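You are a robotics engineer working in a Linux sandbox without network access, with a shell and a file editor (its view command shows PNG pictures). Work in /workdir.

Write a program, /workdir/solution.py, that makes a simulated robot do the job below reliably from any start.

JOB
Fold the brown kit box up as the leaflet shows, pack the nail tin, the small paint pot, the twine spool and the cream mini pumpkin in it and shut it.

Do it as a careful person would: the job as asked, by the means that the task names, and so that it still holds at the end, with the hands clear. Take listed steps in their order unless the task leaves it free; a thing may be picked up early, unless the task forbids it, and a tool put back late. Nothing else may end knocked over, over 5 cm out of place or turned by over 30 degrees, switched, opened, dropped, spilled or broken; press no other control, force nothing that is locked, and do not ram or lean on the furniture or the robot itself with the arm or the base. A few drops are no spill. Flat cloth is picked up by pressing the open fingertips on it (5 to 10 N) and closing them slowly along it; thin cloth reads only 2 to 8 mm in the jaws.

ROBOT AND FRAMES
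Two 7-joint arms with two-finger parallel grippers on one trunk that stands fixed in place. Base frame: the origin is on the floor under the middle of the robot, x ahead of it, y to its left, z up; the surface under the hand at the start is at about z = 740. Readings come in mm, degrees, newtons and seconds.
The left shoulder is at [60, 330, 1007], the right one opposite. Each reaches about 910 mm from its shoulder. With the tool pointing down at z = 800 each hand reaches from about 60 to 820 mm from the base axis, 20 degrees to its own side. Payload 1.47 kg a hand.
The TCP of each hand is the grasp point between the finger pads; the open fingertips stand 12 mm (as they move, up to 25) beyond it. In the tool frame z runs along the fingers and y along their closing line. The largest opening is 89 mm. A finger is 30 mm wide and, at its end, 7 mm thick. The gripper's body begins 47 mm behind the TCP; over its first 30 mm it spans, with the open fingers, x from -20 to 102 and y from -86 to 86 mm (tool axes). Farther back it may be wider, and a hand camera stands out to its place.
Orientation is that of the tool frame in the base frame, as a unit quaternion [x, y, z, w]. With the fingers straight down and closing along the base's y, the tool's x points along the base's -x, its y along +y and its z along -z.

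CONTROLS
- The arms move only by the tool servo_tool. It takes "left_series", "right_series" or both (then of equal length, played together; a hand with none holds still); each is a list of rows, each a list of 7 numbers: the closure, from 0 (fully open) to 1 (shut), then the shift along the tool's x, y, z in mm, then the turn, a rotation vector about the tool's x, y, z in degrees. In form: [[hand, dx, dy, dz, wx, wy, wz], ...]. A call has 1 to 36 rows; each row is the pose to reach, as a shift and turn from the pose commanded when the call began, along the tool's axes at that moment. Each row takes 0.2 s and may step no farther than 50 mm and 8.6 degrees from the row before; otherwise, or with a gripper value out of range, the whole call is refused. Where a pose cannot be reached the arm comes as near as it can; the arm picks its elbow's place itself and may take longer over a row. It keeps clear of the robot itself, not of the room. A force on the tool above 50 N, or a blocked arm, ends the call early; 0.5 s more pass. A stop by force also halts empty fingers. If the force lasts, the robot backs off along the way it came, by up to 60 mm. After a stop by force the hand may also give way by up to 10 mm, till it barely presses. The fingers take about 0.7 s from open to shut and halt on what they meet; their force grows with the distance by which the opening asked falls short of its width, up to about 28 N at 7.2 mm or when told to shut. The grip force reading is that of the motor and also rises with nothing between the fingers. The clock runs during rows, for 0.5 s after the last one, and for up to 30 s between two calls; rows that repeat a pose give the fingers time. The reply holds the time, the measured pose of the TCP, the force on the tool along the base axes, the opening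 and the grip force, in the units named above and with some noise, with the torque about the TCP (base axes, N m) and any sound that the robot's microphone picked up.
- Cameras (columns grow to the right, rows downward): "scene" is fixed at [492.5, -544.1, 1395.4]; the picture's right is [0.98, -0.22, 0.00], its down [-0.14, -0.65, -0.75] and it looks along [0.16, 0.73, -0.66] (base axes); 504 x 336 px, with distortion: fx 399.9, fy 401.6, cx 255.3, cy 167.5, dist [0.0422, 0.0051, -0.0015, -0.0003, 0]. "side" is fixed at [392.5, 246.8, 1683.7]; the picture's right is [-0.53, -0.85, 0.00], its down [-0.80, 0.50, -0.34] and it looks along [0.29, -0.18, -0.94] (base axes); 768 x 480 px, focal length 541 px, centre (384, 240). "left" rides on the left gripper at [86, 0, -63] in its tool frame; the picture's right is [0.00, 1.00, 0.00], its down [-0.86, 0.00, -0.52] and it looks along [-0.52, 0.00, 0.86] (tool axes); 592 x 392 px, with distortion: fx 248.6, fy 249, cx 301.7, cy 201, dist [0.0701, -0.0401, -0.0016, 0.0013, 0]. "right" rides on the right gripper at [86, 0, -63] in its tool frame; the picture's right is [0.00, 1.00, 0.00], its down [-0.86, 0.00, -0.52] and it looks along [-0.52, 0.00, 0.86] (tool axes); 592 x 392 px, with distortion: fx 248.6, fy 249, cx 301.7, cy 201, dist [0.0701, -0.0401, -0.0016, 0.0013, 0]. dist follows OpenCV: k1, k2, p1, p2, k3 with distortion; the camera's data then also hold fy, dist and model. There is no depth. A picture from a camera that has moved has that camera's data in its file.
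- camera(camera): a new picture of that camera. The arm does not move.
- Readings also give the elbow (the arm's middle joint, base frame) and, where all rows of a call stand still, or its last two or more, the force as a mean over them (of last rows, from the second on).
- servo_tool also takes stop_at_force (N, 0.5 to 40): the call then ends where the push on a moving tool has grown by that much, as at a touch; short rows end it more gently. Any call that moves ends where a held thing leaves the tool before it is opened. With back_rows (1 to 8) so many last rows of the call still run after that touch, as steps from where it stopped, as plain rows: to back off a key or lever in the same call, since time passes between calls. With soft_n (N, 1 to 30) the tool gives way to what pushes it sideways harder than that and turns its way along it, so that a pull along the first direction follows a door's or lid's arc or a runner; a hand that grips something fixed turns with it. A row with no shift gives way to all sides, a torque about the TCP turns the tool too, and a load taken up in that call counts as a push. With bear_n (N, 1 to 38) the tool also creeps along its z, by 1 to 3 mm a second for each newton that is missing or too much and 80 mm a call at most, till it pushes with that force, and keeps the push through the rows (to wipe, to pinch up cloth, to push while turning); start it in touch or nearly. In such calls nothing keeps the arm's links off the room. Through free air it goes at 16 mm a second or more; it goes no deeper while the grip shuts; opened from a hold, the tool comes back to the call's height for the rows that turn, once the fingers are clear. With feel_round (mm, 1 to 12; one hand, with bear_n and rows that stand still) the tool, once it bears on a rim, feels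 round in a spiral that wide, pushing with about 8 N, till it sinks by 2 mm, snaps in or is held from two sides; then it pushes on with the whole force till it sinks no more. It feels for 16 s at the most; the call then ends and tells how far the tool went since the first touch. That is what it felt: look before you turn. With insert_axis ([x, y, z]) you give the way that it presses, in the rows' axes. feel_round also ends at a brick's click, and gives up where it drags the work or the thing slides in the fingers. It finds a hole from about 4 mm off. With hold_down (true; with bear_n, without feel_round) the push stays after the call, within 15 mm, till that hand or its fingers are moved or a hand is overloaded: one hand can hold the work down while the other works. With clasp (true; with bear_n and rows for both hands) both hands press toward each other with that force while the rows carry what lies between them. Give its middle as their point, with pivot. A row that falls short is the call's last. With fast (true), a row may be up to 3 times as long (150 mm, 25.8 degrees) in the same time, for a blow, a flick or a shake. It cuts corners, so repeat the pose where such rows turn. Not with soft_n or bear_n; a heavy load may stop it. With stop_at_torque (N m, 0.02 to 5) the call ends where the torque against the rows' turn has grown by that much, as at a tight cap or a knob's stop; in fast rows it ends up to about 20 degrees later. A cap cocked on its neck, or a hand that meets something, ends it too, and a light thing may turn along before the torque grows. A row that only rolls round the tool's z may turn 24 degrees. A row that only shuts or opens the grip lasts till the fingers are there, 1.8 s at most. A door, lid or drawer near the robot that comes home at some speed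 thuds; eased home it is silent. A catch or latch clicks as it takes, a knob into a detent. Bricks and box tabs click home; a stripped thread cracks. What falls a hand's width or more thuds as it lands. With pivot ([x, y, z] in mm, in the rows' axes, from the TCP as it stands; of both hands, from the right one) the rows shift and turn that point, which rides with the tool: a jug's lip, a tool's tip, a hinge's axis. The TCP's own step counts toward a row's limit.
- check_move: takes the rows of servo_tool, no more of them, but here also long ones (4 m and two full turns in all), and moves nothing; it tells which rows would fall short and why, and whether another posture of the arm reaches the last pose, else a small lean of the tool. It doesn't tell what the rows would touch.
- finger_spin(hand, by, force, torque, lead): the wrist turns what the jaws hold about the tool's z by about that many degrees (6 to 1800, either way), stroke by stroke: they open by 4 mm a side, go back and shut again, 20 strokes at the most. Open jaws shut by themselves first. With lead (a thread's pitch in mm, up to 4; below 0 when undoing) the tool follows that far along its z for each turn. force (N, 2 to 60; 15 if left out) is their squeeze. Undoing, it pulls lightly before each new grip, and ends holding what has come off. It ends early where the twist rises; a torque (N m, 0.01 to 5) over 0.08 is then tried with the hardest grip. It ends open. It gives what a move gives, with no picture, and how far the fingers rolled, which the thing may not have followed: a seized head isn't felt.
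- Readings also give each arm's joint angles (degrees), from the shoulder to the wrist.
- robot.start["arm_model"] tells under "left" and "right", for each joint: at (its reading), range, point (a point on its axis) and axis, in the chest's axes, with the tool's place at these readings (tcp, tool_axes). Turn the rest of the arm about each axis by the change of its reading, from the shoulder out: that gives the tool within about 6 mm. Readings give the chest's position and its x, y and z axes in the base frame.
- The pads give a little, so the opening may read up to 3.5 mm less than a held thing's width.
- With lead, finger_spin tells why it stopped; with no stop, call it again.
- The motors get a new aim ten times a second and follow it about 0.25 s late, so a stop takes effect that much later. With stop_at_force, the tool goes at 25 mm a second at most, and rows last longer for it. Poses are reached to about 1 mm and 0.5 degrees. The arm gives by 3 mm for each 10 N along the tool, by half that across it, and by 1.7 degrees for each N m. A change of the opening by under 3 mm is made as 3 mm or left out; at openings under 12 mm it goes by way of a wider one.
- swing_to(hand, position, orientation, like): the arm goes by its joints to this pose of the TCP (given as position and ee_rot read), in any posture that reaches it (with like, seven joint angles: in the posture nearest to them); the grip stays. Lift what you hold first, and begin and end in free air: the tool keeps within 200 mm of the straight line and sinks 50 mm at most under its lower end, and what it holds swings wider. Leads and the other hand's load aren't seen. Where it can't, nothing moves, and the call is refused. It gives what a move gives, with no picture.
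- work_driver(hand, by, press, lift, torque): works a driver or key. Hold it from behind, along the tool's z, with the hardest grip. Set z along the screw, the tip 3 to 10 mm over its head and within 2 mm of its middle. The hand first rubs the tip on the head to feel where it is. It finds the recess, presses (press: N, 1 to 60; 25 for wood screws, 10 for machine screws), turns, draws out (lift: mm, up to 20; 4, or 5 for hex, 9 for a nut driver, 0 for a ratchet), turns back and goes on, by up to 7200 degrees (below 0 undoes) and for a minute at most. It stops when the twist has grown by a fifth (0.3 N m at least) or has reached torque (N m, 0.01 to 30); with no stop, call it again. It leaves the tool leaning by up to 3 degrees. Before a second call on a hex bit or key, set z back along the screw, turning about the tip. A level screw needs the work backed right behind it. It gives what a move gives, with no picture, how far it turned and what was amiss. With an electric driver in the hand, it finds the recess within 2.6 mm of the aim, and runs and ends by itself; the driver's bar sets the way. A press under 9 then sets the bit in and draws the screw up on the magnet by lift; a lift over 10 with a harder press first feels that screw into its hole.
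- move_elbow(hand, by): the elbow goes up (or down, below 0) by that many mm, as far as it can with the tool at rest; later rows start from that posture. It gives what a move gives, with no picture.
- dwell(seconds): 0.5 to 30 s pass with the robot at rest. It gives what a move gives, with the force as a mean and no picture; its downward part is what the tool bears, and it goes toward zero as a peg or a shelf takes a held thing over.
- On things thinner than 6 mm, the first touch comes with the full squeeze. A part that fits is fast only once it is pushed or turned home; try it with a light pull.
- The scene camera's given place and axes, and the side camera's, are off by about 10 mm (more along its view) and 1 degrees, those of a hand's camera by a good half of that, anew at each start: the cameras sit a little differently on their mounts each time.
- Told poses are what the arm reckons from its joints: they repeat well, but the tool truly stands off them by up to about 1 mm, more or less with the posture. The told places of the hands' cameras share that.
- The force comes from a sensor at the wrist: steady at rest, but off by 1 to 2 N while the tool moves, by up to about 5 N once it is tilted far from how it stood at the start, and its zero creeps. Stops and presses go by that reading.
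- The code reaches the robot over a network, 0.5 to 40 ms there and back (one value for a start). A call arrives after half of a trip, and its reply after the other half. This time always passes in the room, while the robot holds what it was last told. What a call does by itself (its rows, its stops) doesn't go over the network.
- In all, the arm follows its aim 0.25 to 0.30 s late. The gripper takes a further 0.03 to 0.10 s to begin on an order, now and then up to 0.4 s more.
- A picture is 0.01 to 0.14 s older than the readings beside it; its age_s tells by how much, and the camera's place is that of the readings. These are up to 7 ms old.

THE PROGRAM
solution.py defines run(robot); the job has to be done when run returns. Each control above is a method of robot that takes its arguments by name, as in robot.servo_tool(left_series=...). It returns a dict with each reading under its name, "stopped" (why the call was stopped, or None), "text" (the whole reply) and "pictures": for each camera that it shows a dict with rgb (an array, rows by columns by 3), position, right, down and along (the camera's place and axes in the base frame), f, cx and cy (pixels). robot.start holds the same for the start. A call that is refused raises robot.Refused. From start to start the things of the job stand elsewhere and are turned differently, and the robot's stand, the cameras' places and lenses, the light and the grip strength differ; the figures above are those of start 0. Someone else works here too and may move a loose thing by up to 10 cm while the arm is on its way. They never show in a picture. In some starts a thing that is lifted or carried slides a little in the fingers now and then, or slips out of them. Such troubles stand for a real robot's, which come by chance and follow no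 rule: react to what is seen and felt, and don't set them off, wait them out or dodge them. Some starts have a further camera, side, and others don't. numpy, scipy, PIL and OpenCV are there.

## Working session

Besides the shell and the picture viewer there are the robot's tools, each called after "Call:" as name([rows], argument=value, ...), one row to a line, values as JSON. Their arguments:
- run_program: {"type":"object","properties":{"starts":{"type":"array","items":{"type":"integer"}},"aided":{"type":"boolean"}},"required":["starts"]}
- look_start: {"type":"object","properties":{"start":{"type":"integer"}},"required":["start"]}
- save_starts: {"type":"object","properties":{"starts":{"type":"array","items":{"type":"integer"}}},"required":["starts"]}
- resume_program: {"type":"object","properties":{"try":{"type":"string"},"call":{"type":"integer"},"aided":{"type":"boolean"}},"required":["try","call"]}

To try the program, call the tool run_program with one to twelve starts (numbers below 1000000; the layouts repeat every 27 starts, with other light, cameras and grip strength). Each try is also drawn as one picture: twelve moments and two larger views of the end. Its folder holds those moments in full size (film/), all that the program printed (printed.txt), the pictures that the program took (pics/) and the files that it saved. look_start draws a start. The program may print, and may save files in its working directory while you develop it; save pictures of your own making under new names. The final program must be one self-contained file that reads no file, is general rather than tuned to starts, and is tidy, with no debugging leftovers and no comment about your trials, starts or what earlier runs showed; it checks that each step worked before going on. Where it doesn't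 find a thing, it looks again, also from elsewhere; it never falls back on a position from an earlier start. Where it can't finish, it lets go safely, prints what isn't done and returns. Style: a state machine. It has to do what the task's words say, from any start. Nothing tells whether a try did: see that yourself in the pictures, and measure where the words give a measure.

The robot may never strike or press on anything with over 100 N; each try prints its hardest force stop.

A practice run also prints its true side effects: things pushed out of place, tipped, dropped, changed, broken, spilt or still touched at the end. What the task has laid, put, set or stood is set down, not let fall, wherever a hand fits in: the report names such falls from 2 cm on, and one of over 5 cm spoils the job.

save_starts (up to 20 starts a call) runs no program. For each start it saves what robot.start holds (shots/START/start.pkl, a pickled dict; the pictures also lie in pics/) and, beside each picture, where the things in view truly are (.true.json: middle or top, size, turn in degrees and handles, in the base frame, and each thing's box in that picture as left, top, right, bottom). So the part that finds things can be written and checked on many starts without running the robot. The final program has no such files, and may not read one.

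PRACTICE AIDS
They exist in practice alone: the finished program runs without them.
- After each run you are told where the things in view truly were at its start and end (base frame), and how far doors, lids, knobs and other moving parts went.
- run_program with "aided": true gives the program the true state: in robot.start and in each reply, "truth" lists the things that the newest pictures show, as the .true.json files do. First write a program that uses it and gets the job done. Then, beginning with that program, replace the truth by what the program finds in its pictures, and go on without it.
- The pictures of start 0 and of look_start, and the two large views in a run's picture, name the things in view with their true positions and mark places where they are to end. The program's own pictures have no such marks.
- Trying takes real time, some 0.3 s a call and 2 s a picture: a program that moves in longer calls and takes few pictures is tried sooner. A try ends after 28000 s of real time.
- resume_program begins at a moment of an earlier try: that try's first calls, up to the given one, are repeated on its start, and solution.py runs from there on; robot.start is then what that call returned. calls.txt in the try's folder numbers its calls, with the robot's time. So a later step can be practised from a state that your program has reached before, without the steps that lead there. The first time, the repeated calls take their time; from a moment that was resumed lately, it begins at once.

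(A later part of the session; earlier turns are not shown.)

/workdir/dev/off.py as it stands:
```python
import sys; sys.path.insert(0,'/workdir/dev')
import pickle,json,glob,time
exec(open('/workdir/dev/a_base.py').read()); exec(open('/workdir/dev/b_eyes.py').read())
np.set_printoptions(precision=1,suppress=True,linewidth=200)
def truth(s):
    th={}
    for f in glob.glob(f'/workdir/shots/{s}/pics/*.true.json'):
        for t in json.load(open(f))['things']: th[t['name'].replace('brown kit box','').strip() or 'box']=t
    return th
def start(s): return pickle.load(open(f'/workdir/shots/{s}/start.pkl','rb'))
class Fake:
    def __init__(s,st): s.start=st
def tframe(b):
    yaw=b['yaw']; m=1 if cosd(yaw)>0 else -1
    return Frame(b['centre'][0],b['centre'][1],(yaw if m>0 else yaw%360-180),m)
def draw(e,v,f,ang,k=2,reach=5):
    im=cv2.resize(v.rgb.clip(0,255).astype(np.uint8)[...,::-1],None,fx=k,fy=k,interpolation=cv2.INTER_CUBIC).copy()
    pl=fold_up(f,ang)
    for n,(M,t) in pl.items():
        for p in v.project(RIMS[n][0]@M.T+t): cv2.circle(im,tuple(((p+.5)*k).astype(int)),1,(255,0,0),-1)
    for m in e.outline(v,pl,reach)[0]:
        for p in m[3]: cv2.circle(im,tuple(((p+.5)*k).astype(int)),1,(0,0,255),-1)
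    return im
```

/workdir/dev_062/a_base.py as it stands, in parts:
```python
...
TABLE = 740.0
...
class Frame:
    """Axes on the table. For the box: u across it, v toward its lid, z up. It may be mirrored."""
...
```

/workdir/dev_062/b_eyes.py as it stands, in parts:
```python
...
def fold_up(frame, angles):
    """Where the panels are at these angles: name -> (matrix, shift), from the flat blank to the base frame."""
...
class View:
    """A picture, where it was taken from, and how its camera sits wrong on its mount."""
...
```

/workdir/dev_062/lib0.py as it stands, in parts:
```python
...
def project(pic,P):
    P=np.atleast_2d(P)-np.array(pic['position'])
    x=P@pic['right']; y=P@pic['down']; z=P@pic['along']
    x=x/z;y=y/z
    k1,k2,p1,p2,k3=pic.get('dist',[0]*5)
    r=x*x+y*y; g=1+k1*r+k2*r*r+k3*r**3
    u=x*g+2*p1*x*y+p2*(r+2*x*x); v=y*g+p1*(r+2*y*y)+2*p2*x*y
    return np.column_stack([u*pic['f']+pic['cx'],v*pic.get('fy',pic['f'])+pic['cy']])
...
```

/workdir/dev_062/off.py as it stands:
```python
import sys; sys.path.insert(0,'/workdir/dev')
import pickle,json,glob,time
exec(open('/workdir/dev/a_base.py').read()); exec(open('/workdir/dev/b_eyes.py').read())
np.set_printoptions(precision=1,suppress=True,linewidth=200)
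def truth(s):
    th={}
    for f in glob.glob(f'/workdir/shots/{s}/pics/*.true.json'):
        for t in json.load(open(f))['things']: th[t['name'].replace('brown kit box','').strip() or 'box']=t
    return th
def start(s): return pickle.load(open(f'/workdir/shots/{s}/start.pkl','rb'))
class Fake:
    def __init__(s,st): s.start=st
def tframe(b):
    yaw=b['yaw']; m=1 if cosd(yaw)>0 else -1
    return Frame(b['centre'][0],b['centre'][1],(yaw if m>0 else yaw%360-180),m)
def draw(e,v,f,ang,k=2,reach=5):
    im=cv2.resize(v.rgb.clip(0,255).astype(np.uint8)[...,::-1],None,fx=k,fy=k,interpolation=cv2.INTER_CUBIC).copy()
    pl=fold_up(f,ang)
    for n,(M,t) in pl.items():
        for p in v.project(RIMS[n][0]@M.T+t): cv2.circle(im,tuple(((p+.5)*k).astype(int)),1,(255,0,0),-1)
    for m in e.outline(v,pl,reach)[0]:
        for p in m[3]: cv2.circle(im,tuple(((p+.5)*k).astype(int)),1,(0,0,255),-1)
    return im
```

```bash
cd /workdir; cut -c1-220 runs/063_start22/log.txt
```

```text
  415s #6 things l tin[857. 277.]:0.68 e2.4 t pot[881. 129.]:0.60 e0.7 spool[ 808. -138.]:0.73 e1.2 mpkin[812. -34.]:0.81 e0.4
!! 436 dropping:1634 the left wrist leant on something, up to 32 N / hardest press of base, trunk or arm so far: 34 N / stopped in row 16 (left hand): the arm was blocked; the commanded pose is now the measured one
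Trouble in place: stopped in row 16 (left hand): the arm was blocked; the commanded pose is now the measured one
!! 436 put_back:1424 the left wrist leant on something, up to 45 N / hardest press of base, trunk or arm so far: 44 N / stopped in row 2 (left hand): the arm was blocked (hand on something outside); the commanded pose is
!! 437 withdraw:1431 the left wrist leant on something, up to 18 N / heard: thud / hardest press of base, trunk or arm so far: 44 N
!! 439 rise:713 the left wrist leant on something, up to 13 N / hardest press of base, trunk or arm so far: 44 N
!! 440 withdraw:1433 the left forearm leant on something, up to 10 N / hardest press of base, trunk or arm so far: 44 N
!! 441 rise:713 the left forearm leant on something, up to 17 N / hardest press of base, trunk or arm so far: 44 N
!! 442 rise:713 hardest press of base, trunk or arm so far: 44 N
!! 446 recover:1450 hardest press of base, trunk or arm so far: 44 N
!! 447 recover:1450 hardest press of base, trunk or arm so far: 44 N
!! 449 recover:1450 hardest press of base, trunk or arm so far: 44 N
449s #30 look4 [509.6  65.3] -0.3 met[52 50 49 61] back=10 | d[0.4 0.3] 0.3 t0 sF=89 feN=90 feF=90 beF=95 front=90 top=79 inner=100 back=11 lid=-2 wN=71 wF=72 flap=80 
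!! 451 looking_down:1149 hardest press of base, trunk or arm so far: 44 N
!! 453 looking_down:1149 hardest press of base, trunk or arm so far: 44 N
  453s #36 things l tin[857. 277.]:0.68 e2.5 t pot[692. 117.]:0.77 e0.2 spool[ 808. -138.]:0.73 e1.2 mpkin[812. -34.]:0.81 e0.4
  453s #36 rough small paint pot [[692.0, 117.0], [440.0, 219.0], [691.0, 120.0]] true ([692.0, 117.0, 758.0], 0, 36.0)
!! 457 park:724 hardest press of base, trunk or arm so far: 44 N
!! 459 looking_down:1149 hardest press of base, trunk or arm so far: 44 N
  459s #39 above small paint pot [691.8 116.3] 0.74 true ([692.0, 117.0, 758.0], 0, 36.0)
!! 462 park:724 hardest press of base, trunk or arm so far: 44 N
!! 466 pick:1251 hardest press of base, trunk or arm so far: 44 N
!! 468 pick:1251 hardest press of base, trunk or arm so far: 44 N
!! 469 pick:1254 hardest press of base, trunk or arm so far: 44 N
!! 470 pick:1254 hardest press of base, trunk or arm so far: 44 N
!! 472 pick:1261 hardest press of base, trunk or arm so far: 44 N
!! 474 pick:1263 hardest press of base, trunk or arm so far: 44 N
!! 476 pick:1266 hardest press of base, trunk or arm so far: 44 N
!! 481 dropping:1634 hardest press of base, trunk or arm so far: 44 N
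  481s #50 DROP cream mini pumpkin box at [542.1  25.4] tilt 70
!! 483 dropping:1636 heard: thud / hardest press of base, trunk or arm so far: 44 N
!! 484 dropping:1636 hardest press of base, trunk or arm so far: 44 N
!! 488 dropping:1636 hardest press of base, trunk or arm so far: 44 N
Trouble in place: dropped on purpose
!! 489 rise:713 hardest press of base, trunk or arm so far: 44 N
!! 490 withdraw:1433 hardest press of base, trunk or arm so far: 44 N
!! 492 recover:1450 hardest press of base, trunk or arm so far: 44 N
!! 494 recover:1450 hardest press of base, trunk or arm so far: 44 N
494s #61 look10 [509.8  65.3] -0.7 met[58 57 40 62] back=10 | d[0.2 0.3] 0.7 t0 sF=89 beF=95 front=90 top=79 inner=100 back=11 lid=-2 wN=71 wF=72 flap=80 
!! 496 looking_down:1149 hardest press of base, trunk or arm so far: 44 N
!! 498 looking_down:1149 hardest press of base, trunk or arm so far: 44 N
  498s #67 things l tin[857. 276.]:0.67 e2.5 t pot[692. 117.]:0.78 e0.2 spool[ 808. -138.]:0.71 e0.9
  498s #67 rough small paint pot [[692.0, 117.0], [440.0, 217.0], [556.0, 108.0]] true ([692.0, 117.0, 758.0], 0, 36.0)
!! 503 park:724 hardest press of base, trunk or arm so far: 44 N
!! 504 looking_down:1149 hardest press of base, trunk or arm so far: 44 N
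  504s #70 above small paint pot [691.6 116.3] 0.74 true ([692.0, 117.0, 758.0], 0, 36.0)
  504s #70 rough cream mini pumpkin [[556.0, 108.0], [557.0, 104.0]] true ([562.0, 116.0, 766.0], 69, 67.0)
!! 506 park:724 hardest press of base, trunk or arm so far: 44 N
!! 507 looking_down:1149 hardest press of base, trunk or arm so far: 44 N
  507s #73 above cream mini pumpkin [561.9 110.4] lying 18 45x34 true ([562.0, 116.0, 766.0], 69, 67.0)
!! 508 park:724 hardest press of base, trunk or arm so far: 44 N
!! 510 rise:713 hardest press of base, trunk or arm so far: 44 N
!! 513 pick:1251 hardest press of base, trunk or arm so far: 44 N
!! 514 pick:1251 hardest press of base, trunk or arm so far: 44 N
!! 516 pick:1260 hardest press of base, trunk or arm so far: 44 N
!! 517 pick:1261 hardest press of base, trunk or arm so far: 44 N
Trouble in pick: the fingers came down on something
!! 518 rise:713 hardest press of base, trunk or arm so far: 44 N
!! 519 withdraw:1433 hardest press of base, trunk or arm so far: 44 N
!! 521 rise:713 hardest press of base, trunk or arm so far: 44 N
!! 523 recover:1450 hardest press of base, trunk or arm so far: 44 N
!! 525 recover:1450 hardest press of base, trunk or arm so far: 44 N
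525s #88 look16 [510.3  65.9] -0.8 met[54 54 38 62] back=10 | d[-0.3 -0.1] 0.8 t0 sF=89 beF=95 front=90 top=79 inner=100 back=11 lid=-2 wN=71 wF=72 flap=80 
!! 528 looking_down:1149 hardest press of base, trunk or arm so far: 44 N
!! 530 looking_down:1149 hardest press of base, trunk or arm so far: 44 N
  530s #94 things l tin[857. 277.]:0.67 e2.2 t pot[692. 117.]:0.80 e0.2 spool[ 808. -138.]:0.72 e1.1
  530s #94 rough small paint pot [[692.0, 117.0], [440.0, 218.0], [556.0, 109.0]] true ([692.0, 117.0, 758.0], 0, 36.0)
!! 535 park:724 hardest press of base, trunk or arm so far: 44 N
!! 536 looking_down:1149 hardest press of base, trunk or arm so far: 44 N
  536s #97 above small paint pot [691.  116.2] 0.70 true ([692.0, 117.0, 758.0], 0, 36.0)
  536s #97 rough cream mini pumpkin [[556.0, 109.0], [557.0, 105.0]] true ([562.0, 117.0, 766.0], 69, 67.0)
!! 537 park:724 hardest press of base, trunk or arm so far: 44 N
!! 539 looking_down:1149 hardest press of base, trunk or arm so far: 44 N
  539s #100 above cream mini pumpkin [562.2 111. ] lying 18 44x34 true ([562.0, 117.0, 766.0], 69, 67.0)
!! 540 park:724 hardest press of base, trunk or arm so far: 44 N
!! 541 rise:713 hardest press of base, trunk or arm so far: 44 N
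!! 544 pick:1251 hardest press of base, trunk or arm so far: 44 N
!! 545 pick:1251 hardest press of base, trunk or arm so far: 44 N
!! 546 pick:1260 hardest press of base, trunk or arm so far: 44 N
!! 547 pick:1261 hardest press of base, trunk or arm so far: 44 N
Trouble in pick: the fingers came down on something
!! 548 rise:713 hardest press of base, trunk or arm so far: 44 N
!! 549 withdraw:1433 hardest press of base, trunk or arm so far: 44 N
!! 551 rise:713 hardest press of base, trunk or arm so far: 44 N
!! 553 recover:1450 hardest press of base, trunk or arm so far: 44 N
!! 556 recover:1450 hardest press of base, trunk or arm so far: 44 N
556s #115 look22 [509.8  65.6] -0.7 met[55 46 37 62] back=10 | d[-0.8 -0.4] 0.7 t0 sF=89 beF=95 front=90 top=79 inner=100 back=11 lid=-2 wN=71 wF=72 flap=80 
!! 559 looking_down:1149 hardest press of base, trunk or arm so far: 44 N
!! 561 looking_down:1149 hardest press of base, trunk or arm so far: 44 N
  561s #121 things l tin[857. 276.]:0.69 e2.9 t pot[692. 117.]:0.79 e0.5 spool[ 808. -138.]:0.75 e1.3
  561s #121 rough small paint pot [[692.0, 117.0], [440.0, 217.0], [556.0, 109.0]] true ([692.0, 117.0, 758.0], 0, 36.0)
!! 567 park:724 hardest press of base, trunk or arm so far: 44 N
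!! 568 looking_down:1149 hardest press of base, trunk or arm so far: 44 N
  568s #124 above small paint pot [691.7 116.5] 0.79 true ([692.0, 117.0, 758.0], 0, 36.0)
  568s #124 rough cream mini pumpkin [[556.0, 109.0], [556.0, 105.0]] true ([562.0, 117.0, 766.0], 69, 67.0)
!! 570 park:724 hardest press of base, trunk or arm so far: 44 N
!! 572 looking_down:1149 hardest press of base, trunk or arm so far: 44 N
  572s #127 above cream mini pumpkin [562.3 111. ] lying 22 44x34 true ([562.0, 117.0, 766.0], 69, 67.0)
!! 574 park:724 hardest press of base, trunk or arm so far: 44 N
!! 577 pick:1251 hardest press of base, trunk or arm so far: 44 N
!! 578 pick:1251 hardest press of base, trunk or arm so far: 44 N
!! 580 pick:1260 hardest press of base, trunk or arm so far: 44 N
!! 581 pick:1261 hardest press of base, trunk or arm so far: 44 N
Trouble in pick: the fingers came down on something
!! 583 rise:713 hardest press of base, trunk or arm so far: 44 N
!! 584 withdraw:1433 hardest press of base, trunk or arm so far: 44 N
!! 585 rise:713 hardest press of base, trunk or arm so far: 44 N
!! 586 recover:1450 hardest press of base, trunk or arm so far: 44 N
!! 588 recover:1450 hardest press of base, trunk or arm so far: 44 N
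588s #141 look28 [510.2  65.6] -0.8 met[57 57 37 62] back=10 | d[-1.2 -0.4] 0.8 t0 sF=89 beF=95 front=90 top=79 inner=100 back=11 lid=-2 wN=71 wF=72 flap=80 
!! 591 looking_down:1149 hardest press of base, trunk or arm so far: 44 N
!! 593 looking_down:1149 hardest press of base, trunk or arm so far: 44 N
  593s #147 things l tin[857. 276.]:0.68 e2.6 t pot[692. 117.]:0.81 e0.3 spool[ 808. -138.]:0.73 e1.3
  593s #147 rough small paint pot [[692.0, 117.0], [440.0, 216.0], [556.0, 109.0]] true ([692.0, 117.0, 758.0], 0, 36.0)
!! 599 park:724 hardest press of base, trunk or arm so far: 44 N
!! 600 looking_down:1149 hardest press of base, trunk or arm so far: 44 N
  600s #150 above small paint pot [690.7 115.8] 0.73 true ([692.0, 117.0, 758.0], 0, 36.0)
  600s #150 rough cream mini pumpkin [[556.0, 109.0], [556.0, 105.0]] true ([561.0, 117.0, 766.0], 69, 67.0)
!! 601 park:724 hardest press of base, trunk or arm so far: 44 N
!! 602 looking_down:1149 hardest press of base, trunk or arm so far: 44 N
  602s #153 above cream mini pumpkin [562.1 111. ] lying 20 44x34 true ([561.0, 117.0, 766.0], 69, 67.0)
!! 603 park:724 hardest press of base, trunk or arm so far: 44 N
!! 604 rise:713 hardest press of base, trunk or arm so far: 44 N
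!! 607 pick:1251 hardest press of base, trunk or arm so far: 44 N
!! 608 pick:1251 hardest press of base, trunk or arm so far: 44 N
!! 609 pick:1260 hardest press of base, trunk or arm so far: 44 N
!! 611 pick:1261 hardest press of base, trunk or arm so far: 44 N
Trouble in pick: the fingers came down on something
!! 612 rise:713 hardest press of base, trunk or arm so far: 44 N
!! 613 withdraw:1433 hardest press of base, trunk or arm so far: 44 N
!! 614 rise:713 hardest press of base, trunk or arm so far: 44 N
!! 617 recover:1450 hardest press of base, trunk or arm so far: 44 N
!! 620 recover:1450 hardest press of base, trunk or arm so far: 44 N
620s #168 look34 [509.9  65.9] -0.8 met[52 58 38 63] back=10 | d[ 0.1 -0.1] 0.8 t0 sF=89 beF=95 front=90 top=79 inner=100 back=11 lid=-2 wN=71 wF=72 flap=80 
!! 622 looking_down:1149 hardest press of base, trunk or arm so far: 44 N
!! 624 looking_down:1149 hardest press of base, trunk or arm so far: 44 N
  624s #174 things l tin[857. 277.]:0.69 e2.4 t pot[692. 116.]:0.82 e0.7 spool[ 808. -138.]:0.70 e0.9
  624s #174 rough small paint pot [[692.0, 116.0], [441.0, 218.0], [556.0, 109.0]] true ([692.0, 117.0, 758.0], 0, 36.0)
!! 630 park:724 hardest press of base, trunk or arm so far: 44 N
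!! 632 looking_down:1149 hardest press of base, trunk or arm so far: 44 N
  632s #177 above small paint pot [691.5 116.5] 0.82 true ([692.0, 117.0, 758.0], 0, 36.0)
  632s #177 rough cream mini pumpkin [[555.0, 109.0], [428.0, 221.0]] true ([562.0, 117.0, 766.0], 69, 67.0)
!! 633 park:724 hardest press of base, trunk or arm so far: 44 N
!! 634 looking_down:1149 hardest press of base, trunk or arm so far: 44 N
  634s #180 above cream mini pumpkin [562.1 110.7] lying 18 44x34 true ([562.0, 117.0, 766.0], 69, 67.0)
!! 635 park:724 hardest press of base, trunk or arm so far: 44 N
!! 637 rise:713 hardest press of base, trunk or arm so far: 44 N
!! 640 pick:1251 hardest press of base, trunk or arm so far: 44 N
!! 641 pick:1251 hardest press of base, trunk or arm so far: 44 N
!! 642 pick:1260 hardest press of base, trunk or arm so far: 44 N
!! 644 pick:1261 hardest press of base, trunk or arm so far: 44 N
Trouble in pick: the fingers came down on something
!! 645 rise:713 hardest press of base, trunk or arm so far: 44 N
!! 646 withdraw:1433 hardest press of base, trunk or arm so far: 44 N
!! 648 rise:713 hardest press of base, trunk or arm so far: 44 N
!! 650 recover:1450 hardest press of base, trunk or arm so far: 44 N
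!! 653 recover:1450 hardest press of base, trunk or arm so far: 44 N
653s #195 look40 [509.8  66.1] -1.0 met[51 53 37 64] back=10 | d[-0.8  0.1] -0.0 t0 sF=89 beF=95 front=90 top=79 inner=100 back=11 lid=-2 wN=71 wF=72 flap=80 
!! 655 looking_down:1149 hardest press of base, trunk or arm so far: 44 N
!! 658 looking_down:1149 hardest press of base, trunk or arm so far: 44 N
  658s #201 things l tin[857. 276.]:0.67 e2.4 t pot[692. 117.]:0.79 e0.3 spool[ 808. -138.]:0.73 e1.0
  658s #201 rough small paint pot [[692.0, 117.0], [440.0, 220.0], [556.0, 109.0]] true ([692.0, 117.0, 758.0], 0, 36.0)
!! 663 park:724 hardest press of base, trunk or arm so far: 44 N
!! 665 looking_down:1149 hardest press of base, trunk or arm so far: 44 N
  665s #204 above small paint pot [691.7 116.7] 0.80 true ([692.0, 117.0, 758.0], 0, 36.0)
  665s #204 rough cream mini pumpkin [[555.0, 109.0], [556.0, 104.0]] true ([561.0, 117.0, 766.0], 69, 67.0)
!! 666 park:724 hardest press of base, trunk or arm so far: 44 N
!! 668 looking_down:1149 hardest press of base, trunk or arm so far: 44 N
  668s #207 above cream mini pumpkin [562.6 110.4] lying 20 45x34 true ([561.0, 117.0, 766.0], 69, 67.0)
!! 669 park:724 hardest press of base, trunk or arm so far: 44 N
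!! 670 rise:713 hardest press of base, trunk or arm so far: 44 N
!! 673 pick:1251 hardest press of base, trunk or arm so far: 44 N
!! 674 pick:1251 hardest press of base, trunk or arm so far: 44 N
!! 675 pick:1260 hardest press of base, trunk or arm so far: 44 N
!! 677 pick:1261 hardest press of base, trunk or arm so far: 44 N
Trouble in pick: the fingers came down on something
!! 678 rise:713 hardest press of base, trunk or arm so far: 44 N
!! 679 withdraw:1433 hardest press of base, trunk or arm so far: 44 N
!! 680 rise:713 hardest press of base, trunk or arm so far: 44 N
!! 683 recover:1450 hardest press of base, trunk or arm so far: 44 N
!! 685 recover:1450 hardest press of base, trunk or arm so far: 44 N
685s #222 look46 [510.2  66.5] -1.1 met[52 46 36 61] back=10 | d[-1.2  0.5] 0.1 t0 sF=89 beF=95 front=90 top=79 inner=100 back=11 lid=-2 wN=71 wF=72 flap=80 
!! 687 looking_down:1149 hardest press of base, trunk or arm so far: 44 N
!! 688 looking_down:1149 hardest press of base, trunk or arm so far: 44 N
  688s #228 things l tin[857. 277.]:0.67 e2.3 t pot[692. 117.]:0.80 e0.3 spool[ 808. -138.]:0.73 e0.9
  688s #228 rough small paint pot [[692.0, 117.0], [556.0, 109.0], [557.0, 105.0]] true ([692.0, 117.0, 758.0], 0, 36.0)
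!! 693 park:724 hardest press of base, trunk or arm so far: 44 N
!! 695 looking_down:1149 hardest press of base, trunk or arm so far: 44 N
  695s #231 above small paint pot [691.4 116.1] 0.71 true ([692.0, 117.0, 758.0], 0, 36.0)
  695s #231 rough cream mini pumpkin [[556.0, 109.0], [426.0, 221.0]] true ([562.0, 117.0, 766.0], 69, 67.0)
!! 696 park:724 hardest press of base, trunk or arm so far: 44 N
!! 697 looking_down:1149 hardest press of base, trunk or arm so far: 44 N
  697s #234 above cream mini pumpkin [562.4 111.1] lying 18 45x35 true ([562.0, 117.0, 766.0], 69, 67.0)
!! 698 park:724 hardest press of base, trunk or arm so far: 44 N
!! 699 rise:713 hardest press of base, trunk or arm so far: 44 N
!! 702 pick:1251 hardest press of base, trunk or arm so far: 44 N
!! 703 pick:1251 hardest press of base, trunk or arm so far: 44 N
!! 704 pick:1260 hardest press of base, trunk or arm so far: 44 N
!! 705 pick:1261 hardest press of base, trunk or arm so far: 44 N
Trouble in pick: the fingers came down on something
!! 707 rise:713 hardest press of base, trunk or arm so far: 44 N
!! 708 withdraw:1433 hardest press of base, trunk or arm so far: 44 N
!! 709 rise:713 hardest press of base, trunk or arm so far: 44 N
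!! 712 recover:1450 hardest press of base, trunk or arm so far: 44 N
!! 714 recover:1450 hardest press of base, trunk or arm so far: 44 N
714s #249 look52 [509.9  66.4] -1.0 met[55 59 34 64] back=10 | d[-0.9  0.4] -0.0 t0 sF=89 beF=95 front=90 top=79 inner=100 back=11 lid=-2 wN=71 wF=72 flap=80 
!! 716 looking_down:1149 hardest press of base, trunk or arm so far: 44 N
!! 718 looking_down:1149 hardest press of base, trunk or arm so far: 44 N
  718s #255 things l tin[857. 276.]:0.67 e2.7 t pot[692. 117.]:0.79 e0.4 spool[ 808. -138.]:0.71 e1.0
  718s #255 rough small paint pot [[692.0, 117.0], [441.0, 220.0], [556.0, 109.0]] true ([692.0, 117.0, 758.0], 0, 36.0)
!! 722 park:724 hardest press of base, trunk or arm so far: 44 N
!! 723 looking_down:1149 hardest press of base, trunk or arm so far: 44 N
  723s #258 above small paint pot [691.2 116.5] 0.75 true ([692.0, 117.0, 758.0], 0, 36.0)
  723s #258 rough cream mini pumpkin [[556.0, 110.0], [426.0, 221.0]] true ([562.0, 117.0, 766.0], 69, 67.0)
!! 724 park:724 hardest press of base, trunk or arm so far: 44 N
!! 725 looking_down:1149 hardest press of base, trunk or arm so far: 44 N
  725s #261 above cream mini pumpkin [561.9 112.5] lying 180 42x36 true ([562.0, 117.0, 766.0], 69, 67.0)
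!! 727 park:724 hardest press of base, trunk or arm so far: 44 N
!! 730 pick:1251 hardest press of base, trunk or arm so far: 44 N
!! 731 pick:1251 hardest press of base, trunk or arm so far: 44 N
!! 732 pick:1260 hardest press of base, trunk or arm so far: 44 N
!! 734 pick:1261 hardest press of base, trunk or arm so far: 44 N
!! 740 pick:1263 hardest press of base, trunk or arm so far: 44 N
!! 742 pick:1266 hardest press of base, trunk or arm so far: 44 N
!! 745 place:1312 hardest press of base, trunk or arm so far: 44 N
!! 748 set_down:1288 hardest press of base, trunk or arm so far: 44 N
!! 750 set_down:1289 hardest press of base, trunk or arm so far: 44 N
  750s #271 touch True 1.2 w46.4
!! 752 set_down:1294 hardest press of base, trunk or arm so far: 44 N
!! 753 rise:713 hardest press of base, trunk or arm so far: 44 N
  753s #274 packed Grasp(name='cream mini pumpkin', hand='right', heading=450.0, tilt=0, across=48.0) off [-7.3 -0.8] z[834.0, 907.0] t57
!! 754 rise:713 hardest press of base, trunk or arm so far: 44 N
!! 757 park:724 heard: thud, thud, thud, thud / hardest press of base, trunk or arm so far: 44 N
!! 760 pick:1251 hardest press of base, trunk or arm so far: 44 N
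!! 762 pick:1251 hardest press of base, trunk or arm so far: 44 N
!! 763 pick:1254 hardest press of base, trunk or arm so far: 44 N
!! 764 pick:1254 hardest press of base, trunk or arm so far: 44 N
!! 767 pick:1261 hardest press of base, trunk or arm so far: 44 N
!! 768 pick:1263 hardest press of base, trunk or arm so far: 44 N
!! 770 pick:1266 hardest press of base, trunk or arm so far: 44 N
!! 775 dropping:1634 hardest press of base, trunk or arm so far: 44 N
  775s #286 DROP nail tin wall at [638.8  99.2] tilt 72
!! 776 dropping:1636 heard: thud / hardest press of base, trunk or arm so far: 44 N
!! 778 dropping:1636 hardest press of base, trunk or arm so far: 44 N
!! 781 dropping:1636 hardest press of base, trunk or arm so far: 44 N
Trouble in place: dropped on purpose
!! 782 rise:713 hardest press of base, trunk or arm so far: 44 N
!! 784 withdraw:1433 hardest press of base, trunk or arm so far: 44 N
!! 785 recover:1450 hardest press of base, trunk or arm so far: 44 N
!! 787 recover:1450 hardest press of base, trunk or arm so far: 44 N
  searched [np.float64(0.0), np.float64(0.0), np.float64(0.045064377682403435), np.float64(0.0)]
Trouble in recover: the box is not to be seen as it should be
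!! 790 recover:1450 hardest press of base, trunk or arm so far: 44 N
!! 791 recover:1450 hardest press of base, trunk or arm so far: 44 N
  searched [np.float64(0.0), np.float64(0.0), np.float64(0.061269146608315096), np.float64(0.0)]
Trouble in recover: the box is not to be seen as it should be
!! 794 recover:1450 hardest press of base, trunk or arm so far: 44 N
!! 795 recover:1450 hardest press of base, trunk or arm so far: 44 N
  searched [np.float64(0.04040404040404041), np.float64(0.0196078431372549), np.float64(0.0), np.float64(0.0)]
Trouble in recover: the box is not to be seen as it should be
Not done: packing, shutting the box. Not in the box: nail tin, small paint pot, twine spool.
```

View /workdir/runs/063_start22/film.png

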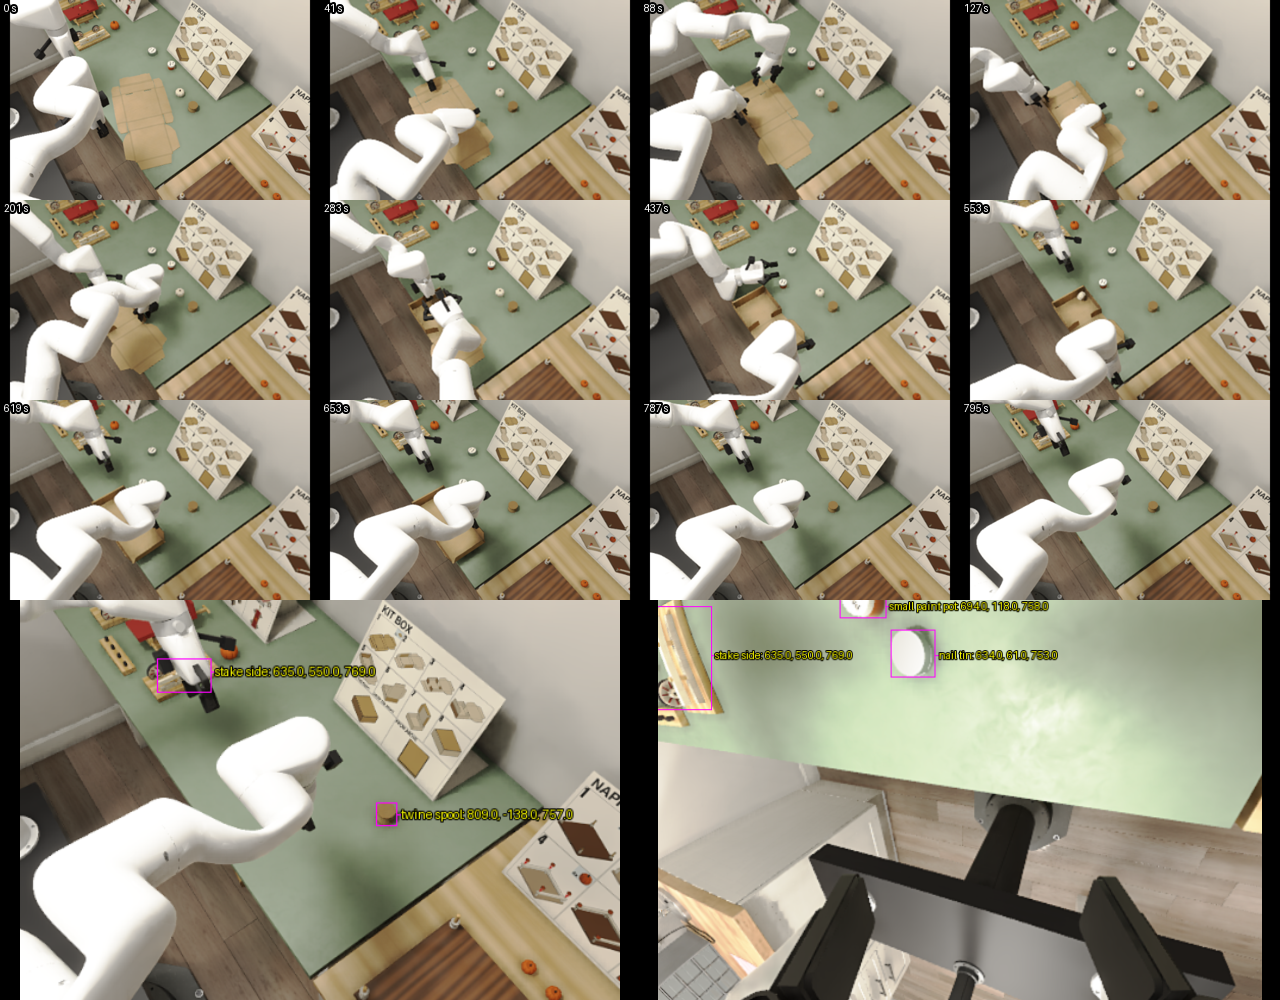

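```bash
cd /workdir; cat > dev/fall.py <<'EOF'
exec(open('/workdir/dev/off.py').read()); exec(open('/workdir/dev/b_things.py').read())
def fr(v): return Frame(*v['origin'][:2],v['heading'],v['mirror'])
def load(f):
    d=pickle.load(open(f,'rb')); d['views']=[View(c,p,d['errors'][c],d['balance'][c]) for c,p in d['pics']]; d['B']=fr(d['box']); d['card']=fold_up(d['B'],d['angles']); return d
def mark(v,pts,h=22):
    im=v.rgb.clip(0,255).astype(np.uint8).copy()
    for p,c in pts: cv2.circle(im,tuple(v.project(np.array([*p[:2],TABLE+h])).astype(int).tolist()),4,c,1)
    return im
EOF
cat > /tmp/t5.py <<'EOF'
exec(open('/workdir/dev/fall.py').read())
R='/workdir/runs/063_start22/'
fs=sorted(glob.glob(R+'rough*.pkl'))[1:3]; ab=sorted(glob.glob(R+'above*.pkl'))[1:3]
d=load(fs[0]); pts=[((440,217),(255,0,0)),((556,108),(0,0,255))]
ims=[mark(v,pts) for v in d['views']]+[mark(load(f)['views'][0],[]) for f in ab]
cv2.imwrite('/workdir/pics/a.png',np.vstack([np.hstack(ims[i:i+2]) for i in (0,2,4)])[...,::-1])
EOF
python3 /tmp/t5.py; grep -h "left the tool\|Trouble in pl" runs/061*/log.txt | cut -c1-110
```

```text
Trouble in place: a pose is out of reach
Trouble in place: a pose is out of reach
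Trouble in place: a pose is out of reach
Trouble in place: a pose is out of reach
Trouble in place: a pose is out of reach
Trouble in place: a pose is out of reach
!! 58 place:1204 stopped in row 4 (left hand): the held thing left the tool; the commanded pose is now the mea
Trouble in place: stopped in row 4 (left hand): the held thing left the tool; the commanded pose is now the me
!! 107 place:1204 stopped in row 13 (left hand): the held thing left the tool; the commanded pose is now the m
Trouble in place: stopped in row 13 (left hand): the held thing left the tool; the commanded pose is now the m
!! 110 place:1204 stopped in row 26 (right hand): the held thing left the tool; the commanded pose is now the 
Trouble in place: stopped in row 26 (right hand): the held thing left the tool; the commanded pose is now the 
!! 192 place:1204 stopped in row 6 (left hand): the held thing left the tool; the commanded pose is now the me
Trouble in place: stopped in row 6 (left hand): the held thing left the tool; the commanded pose is now the me
Trouble in place: something is in the way of the twine spool
!! 60 place:1204 stopped in row 7 (left hand): the held thing left the tool; the commanded pose is now the mea
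Trouble in place: stopped in row 7 (left hand): the held thing left the tool; the commanded pose is now the me
!! 154 pick:1179 stopped in row 8 (left hand): the held thing left the tool; the commanded pose is now the mea
Trouble in pick: stopped in row 8 (left hand): the held thing left the tool; the commanded pose is now the mea
Trouble in place: a pose is out of reach
```

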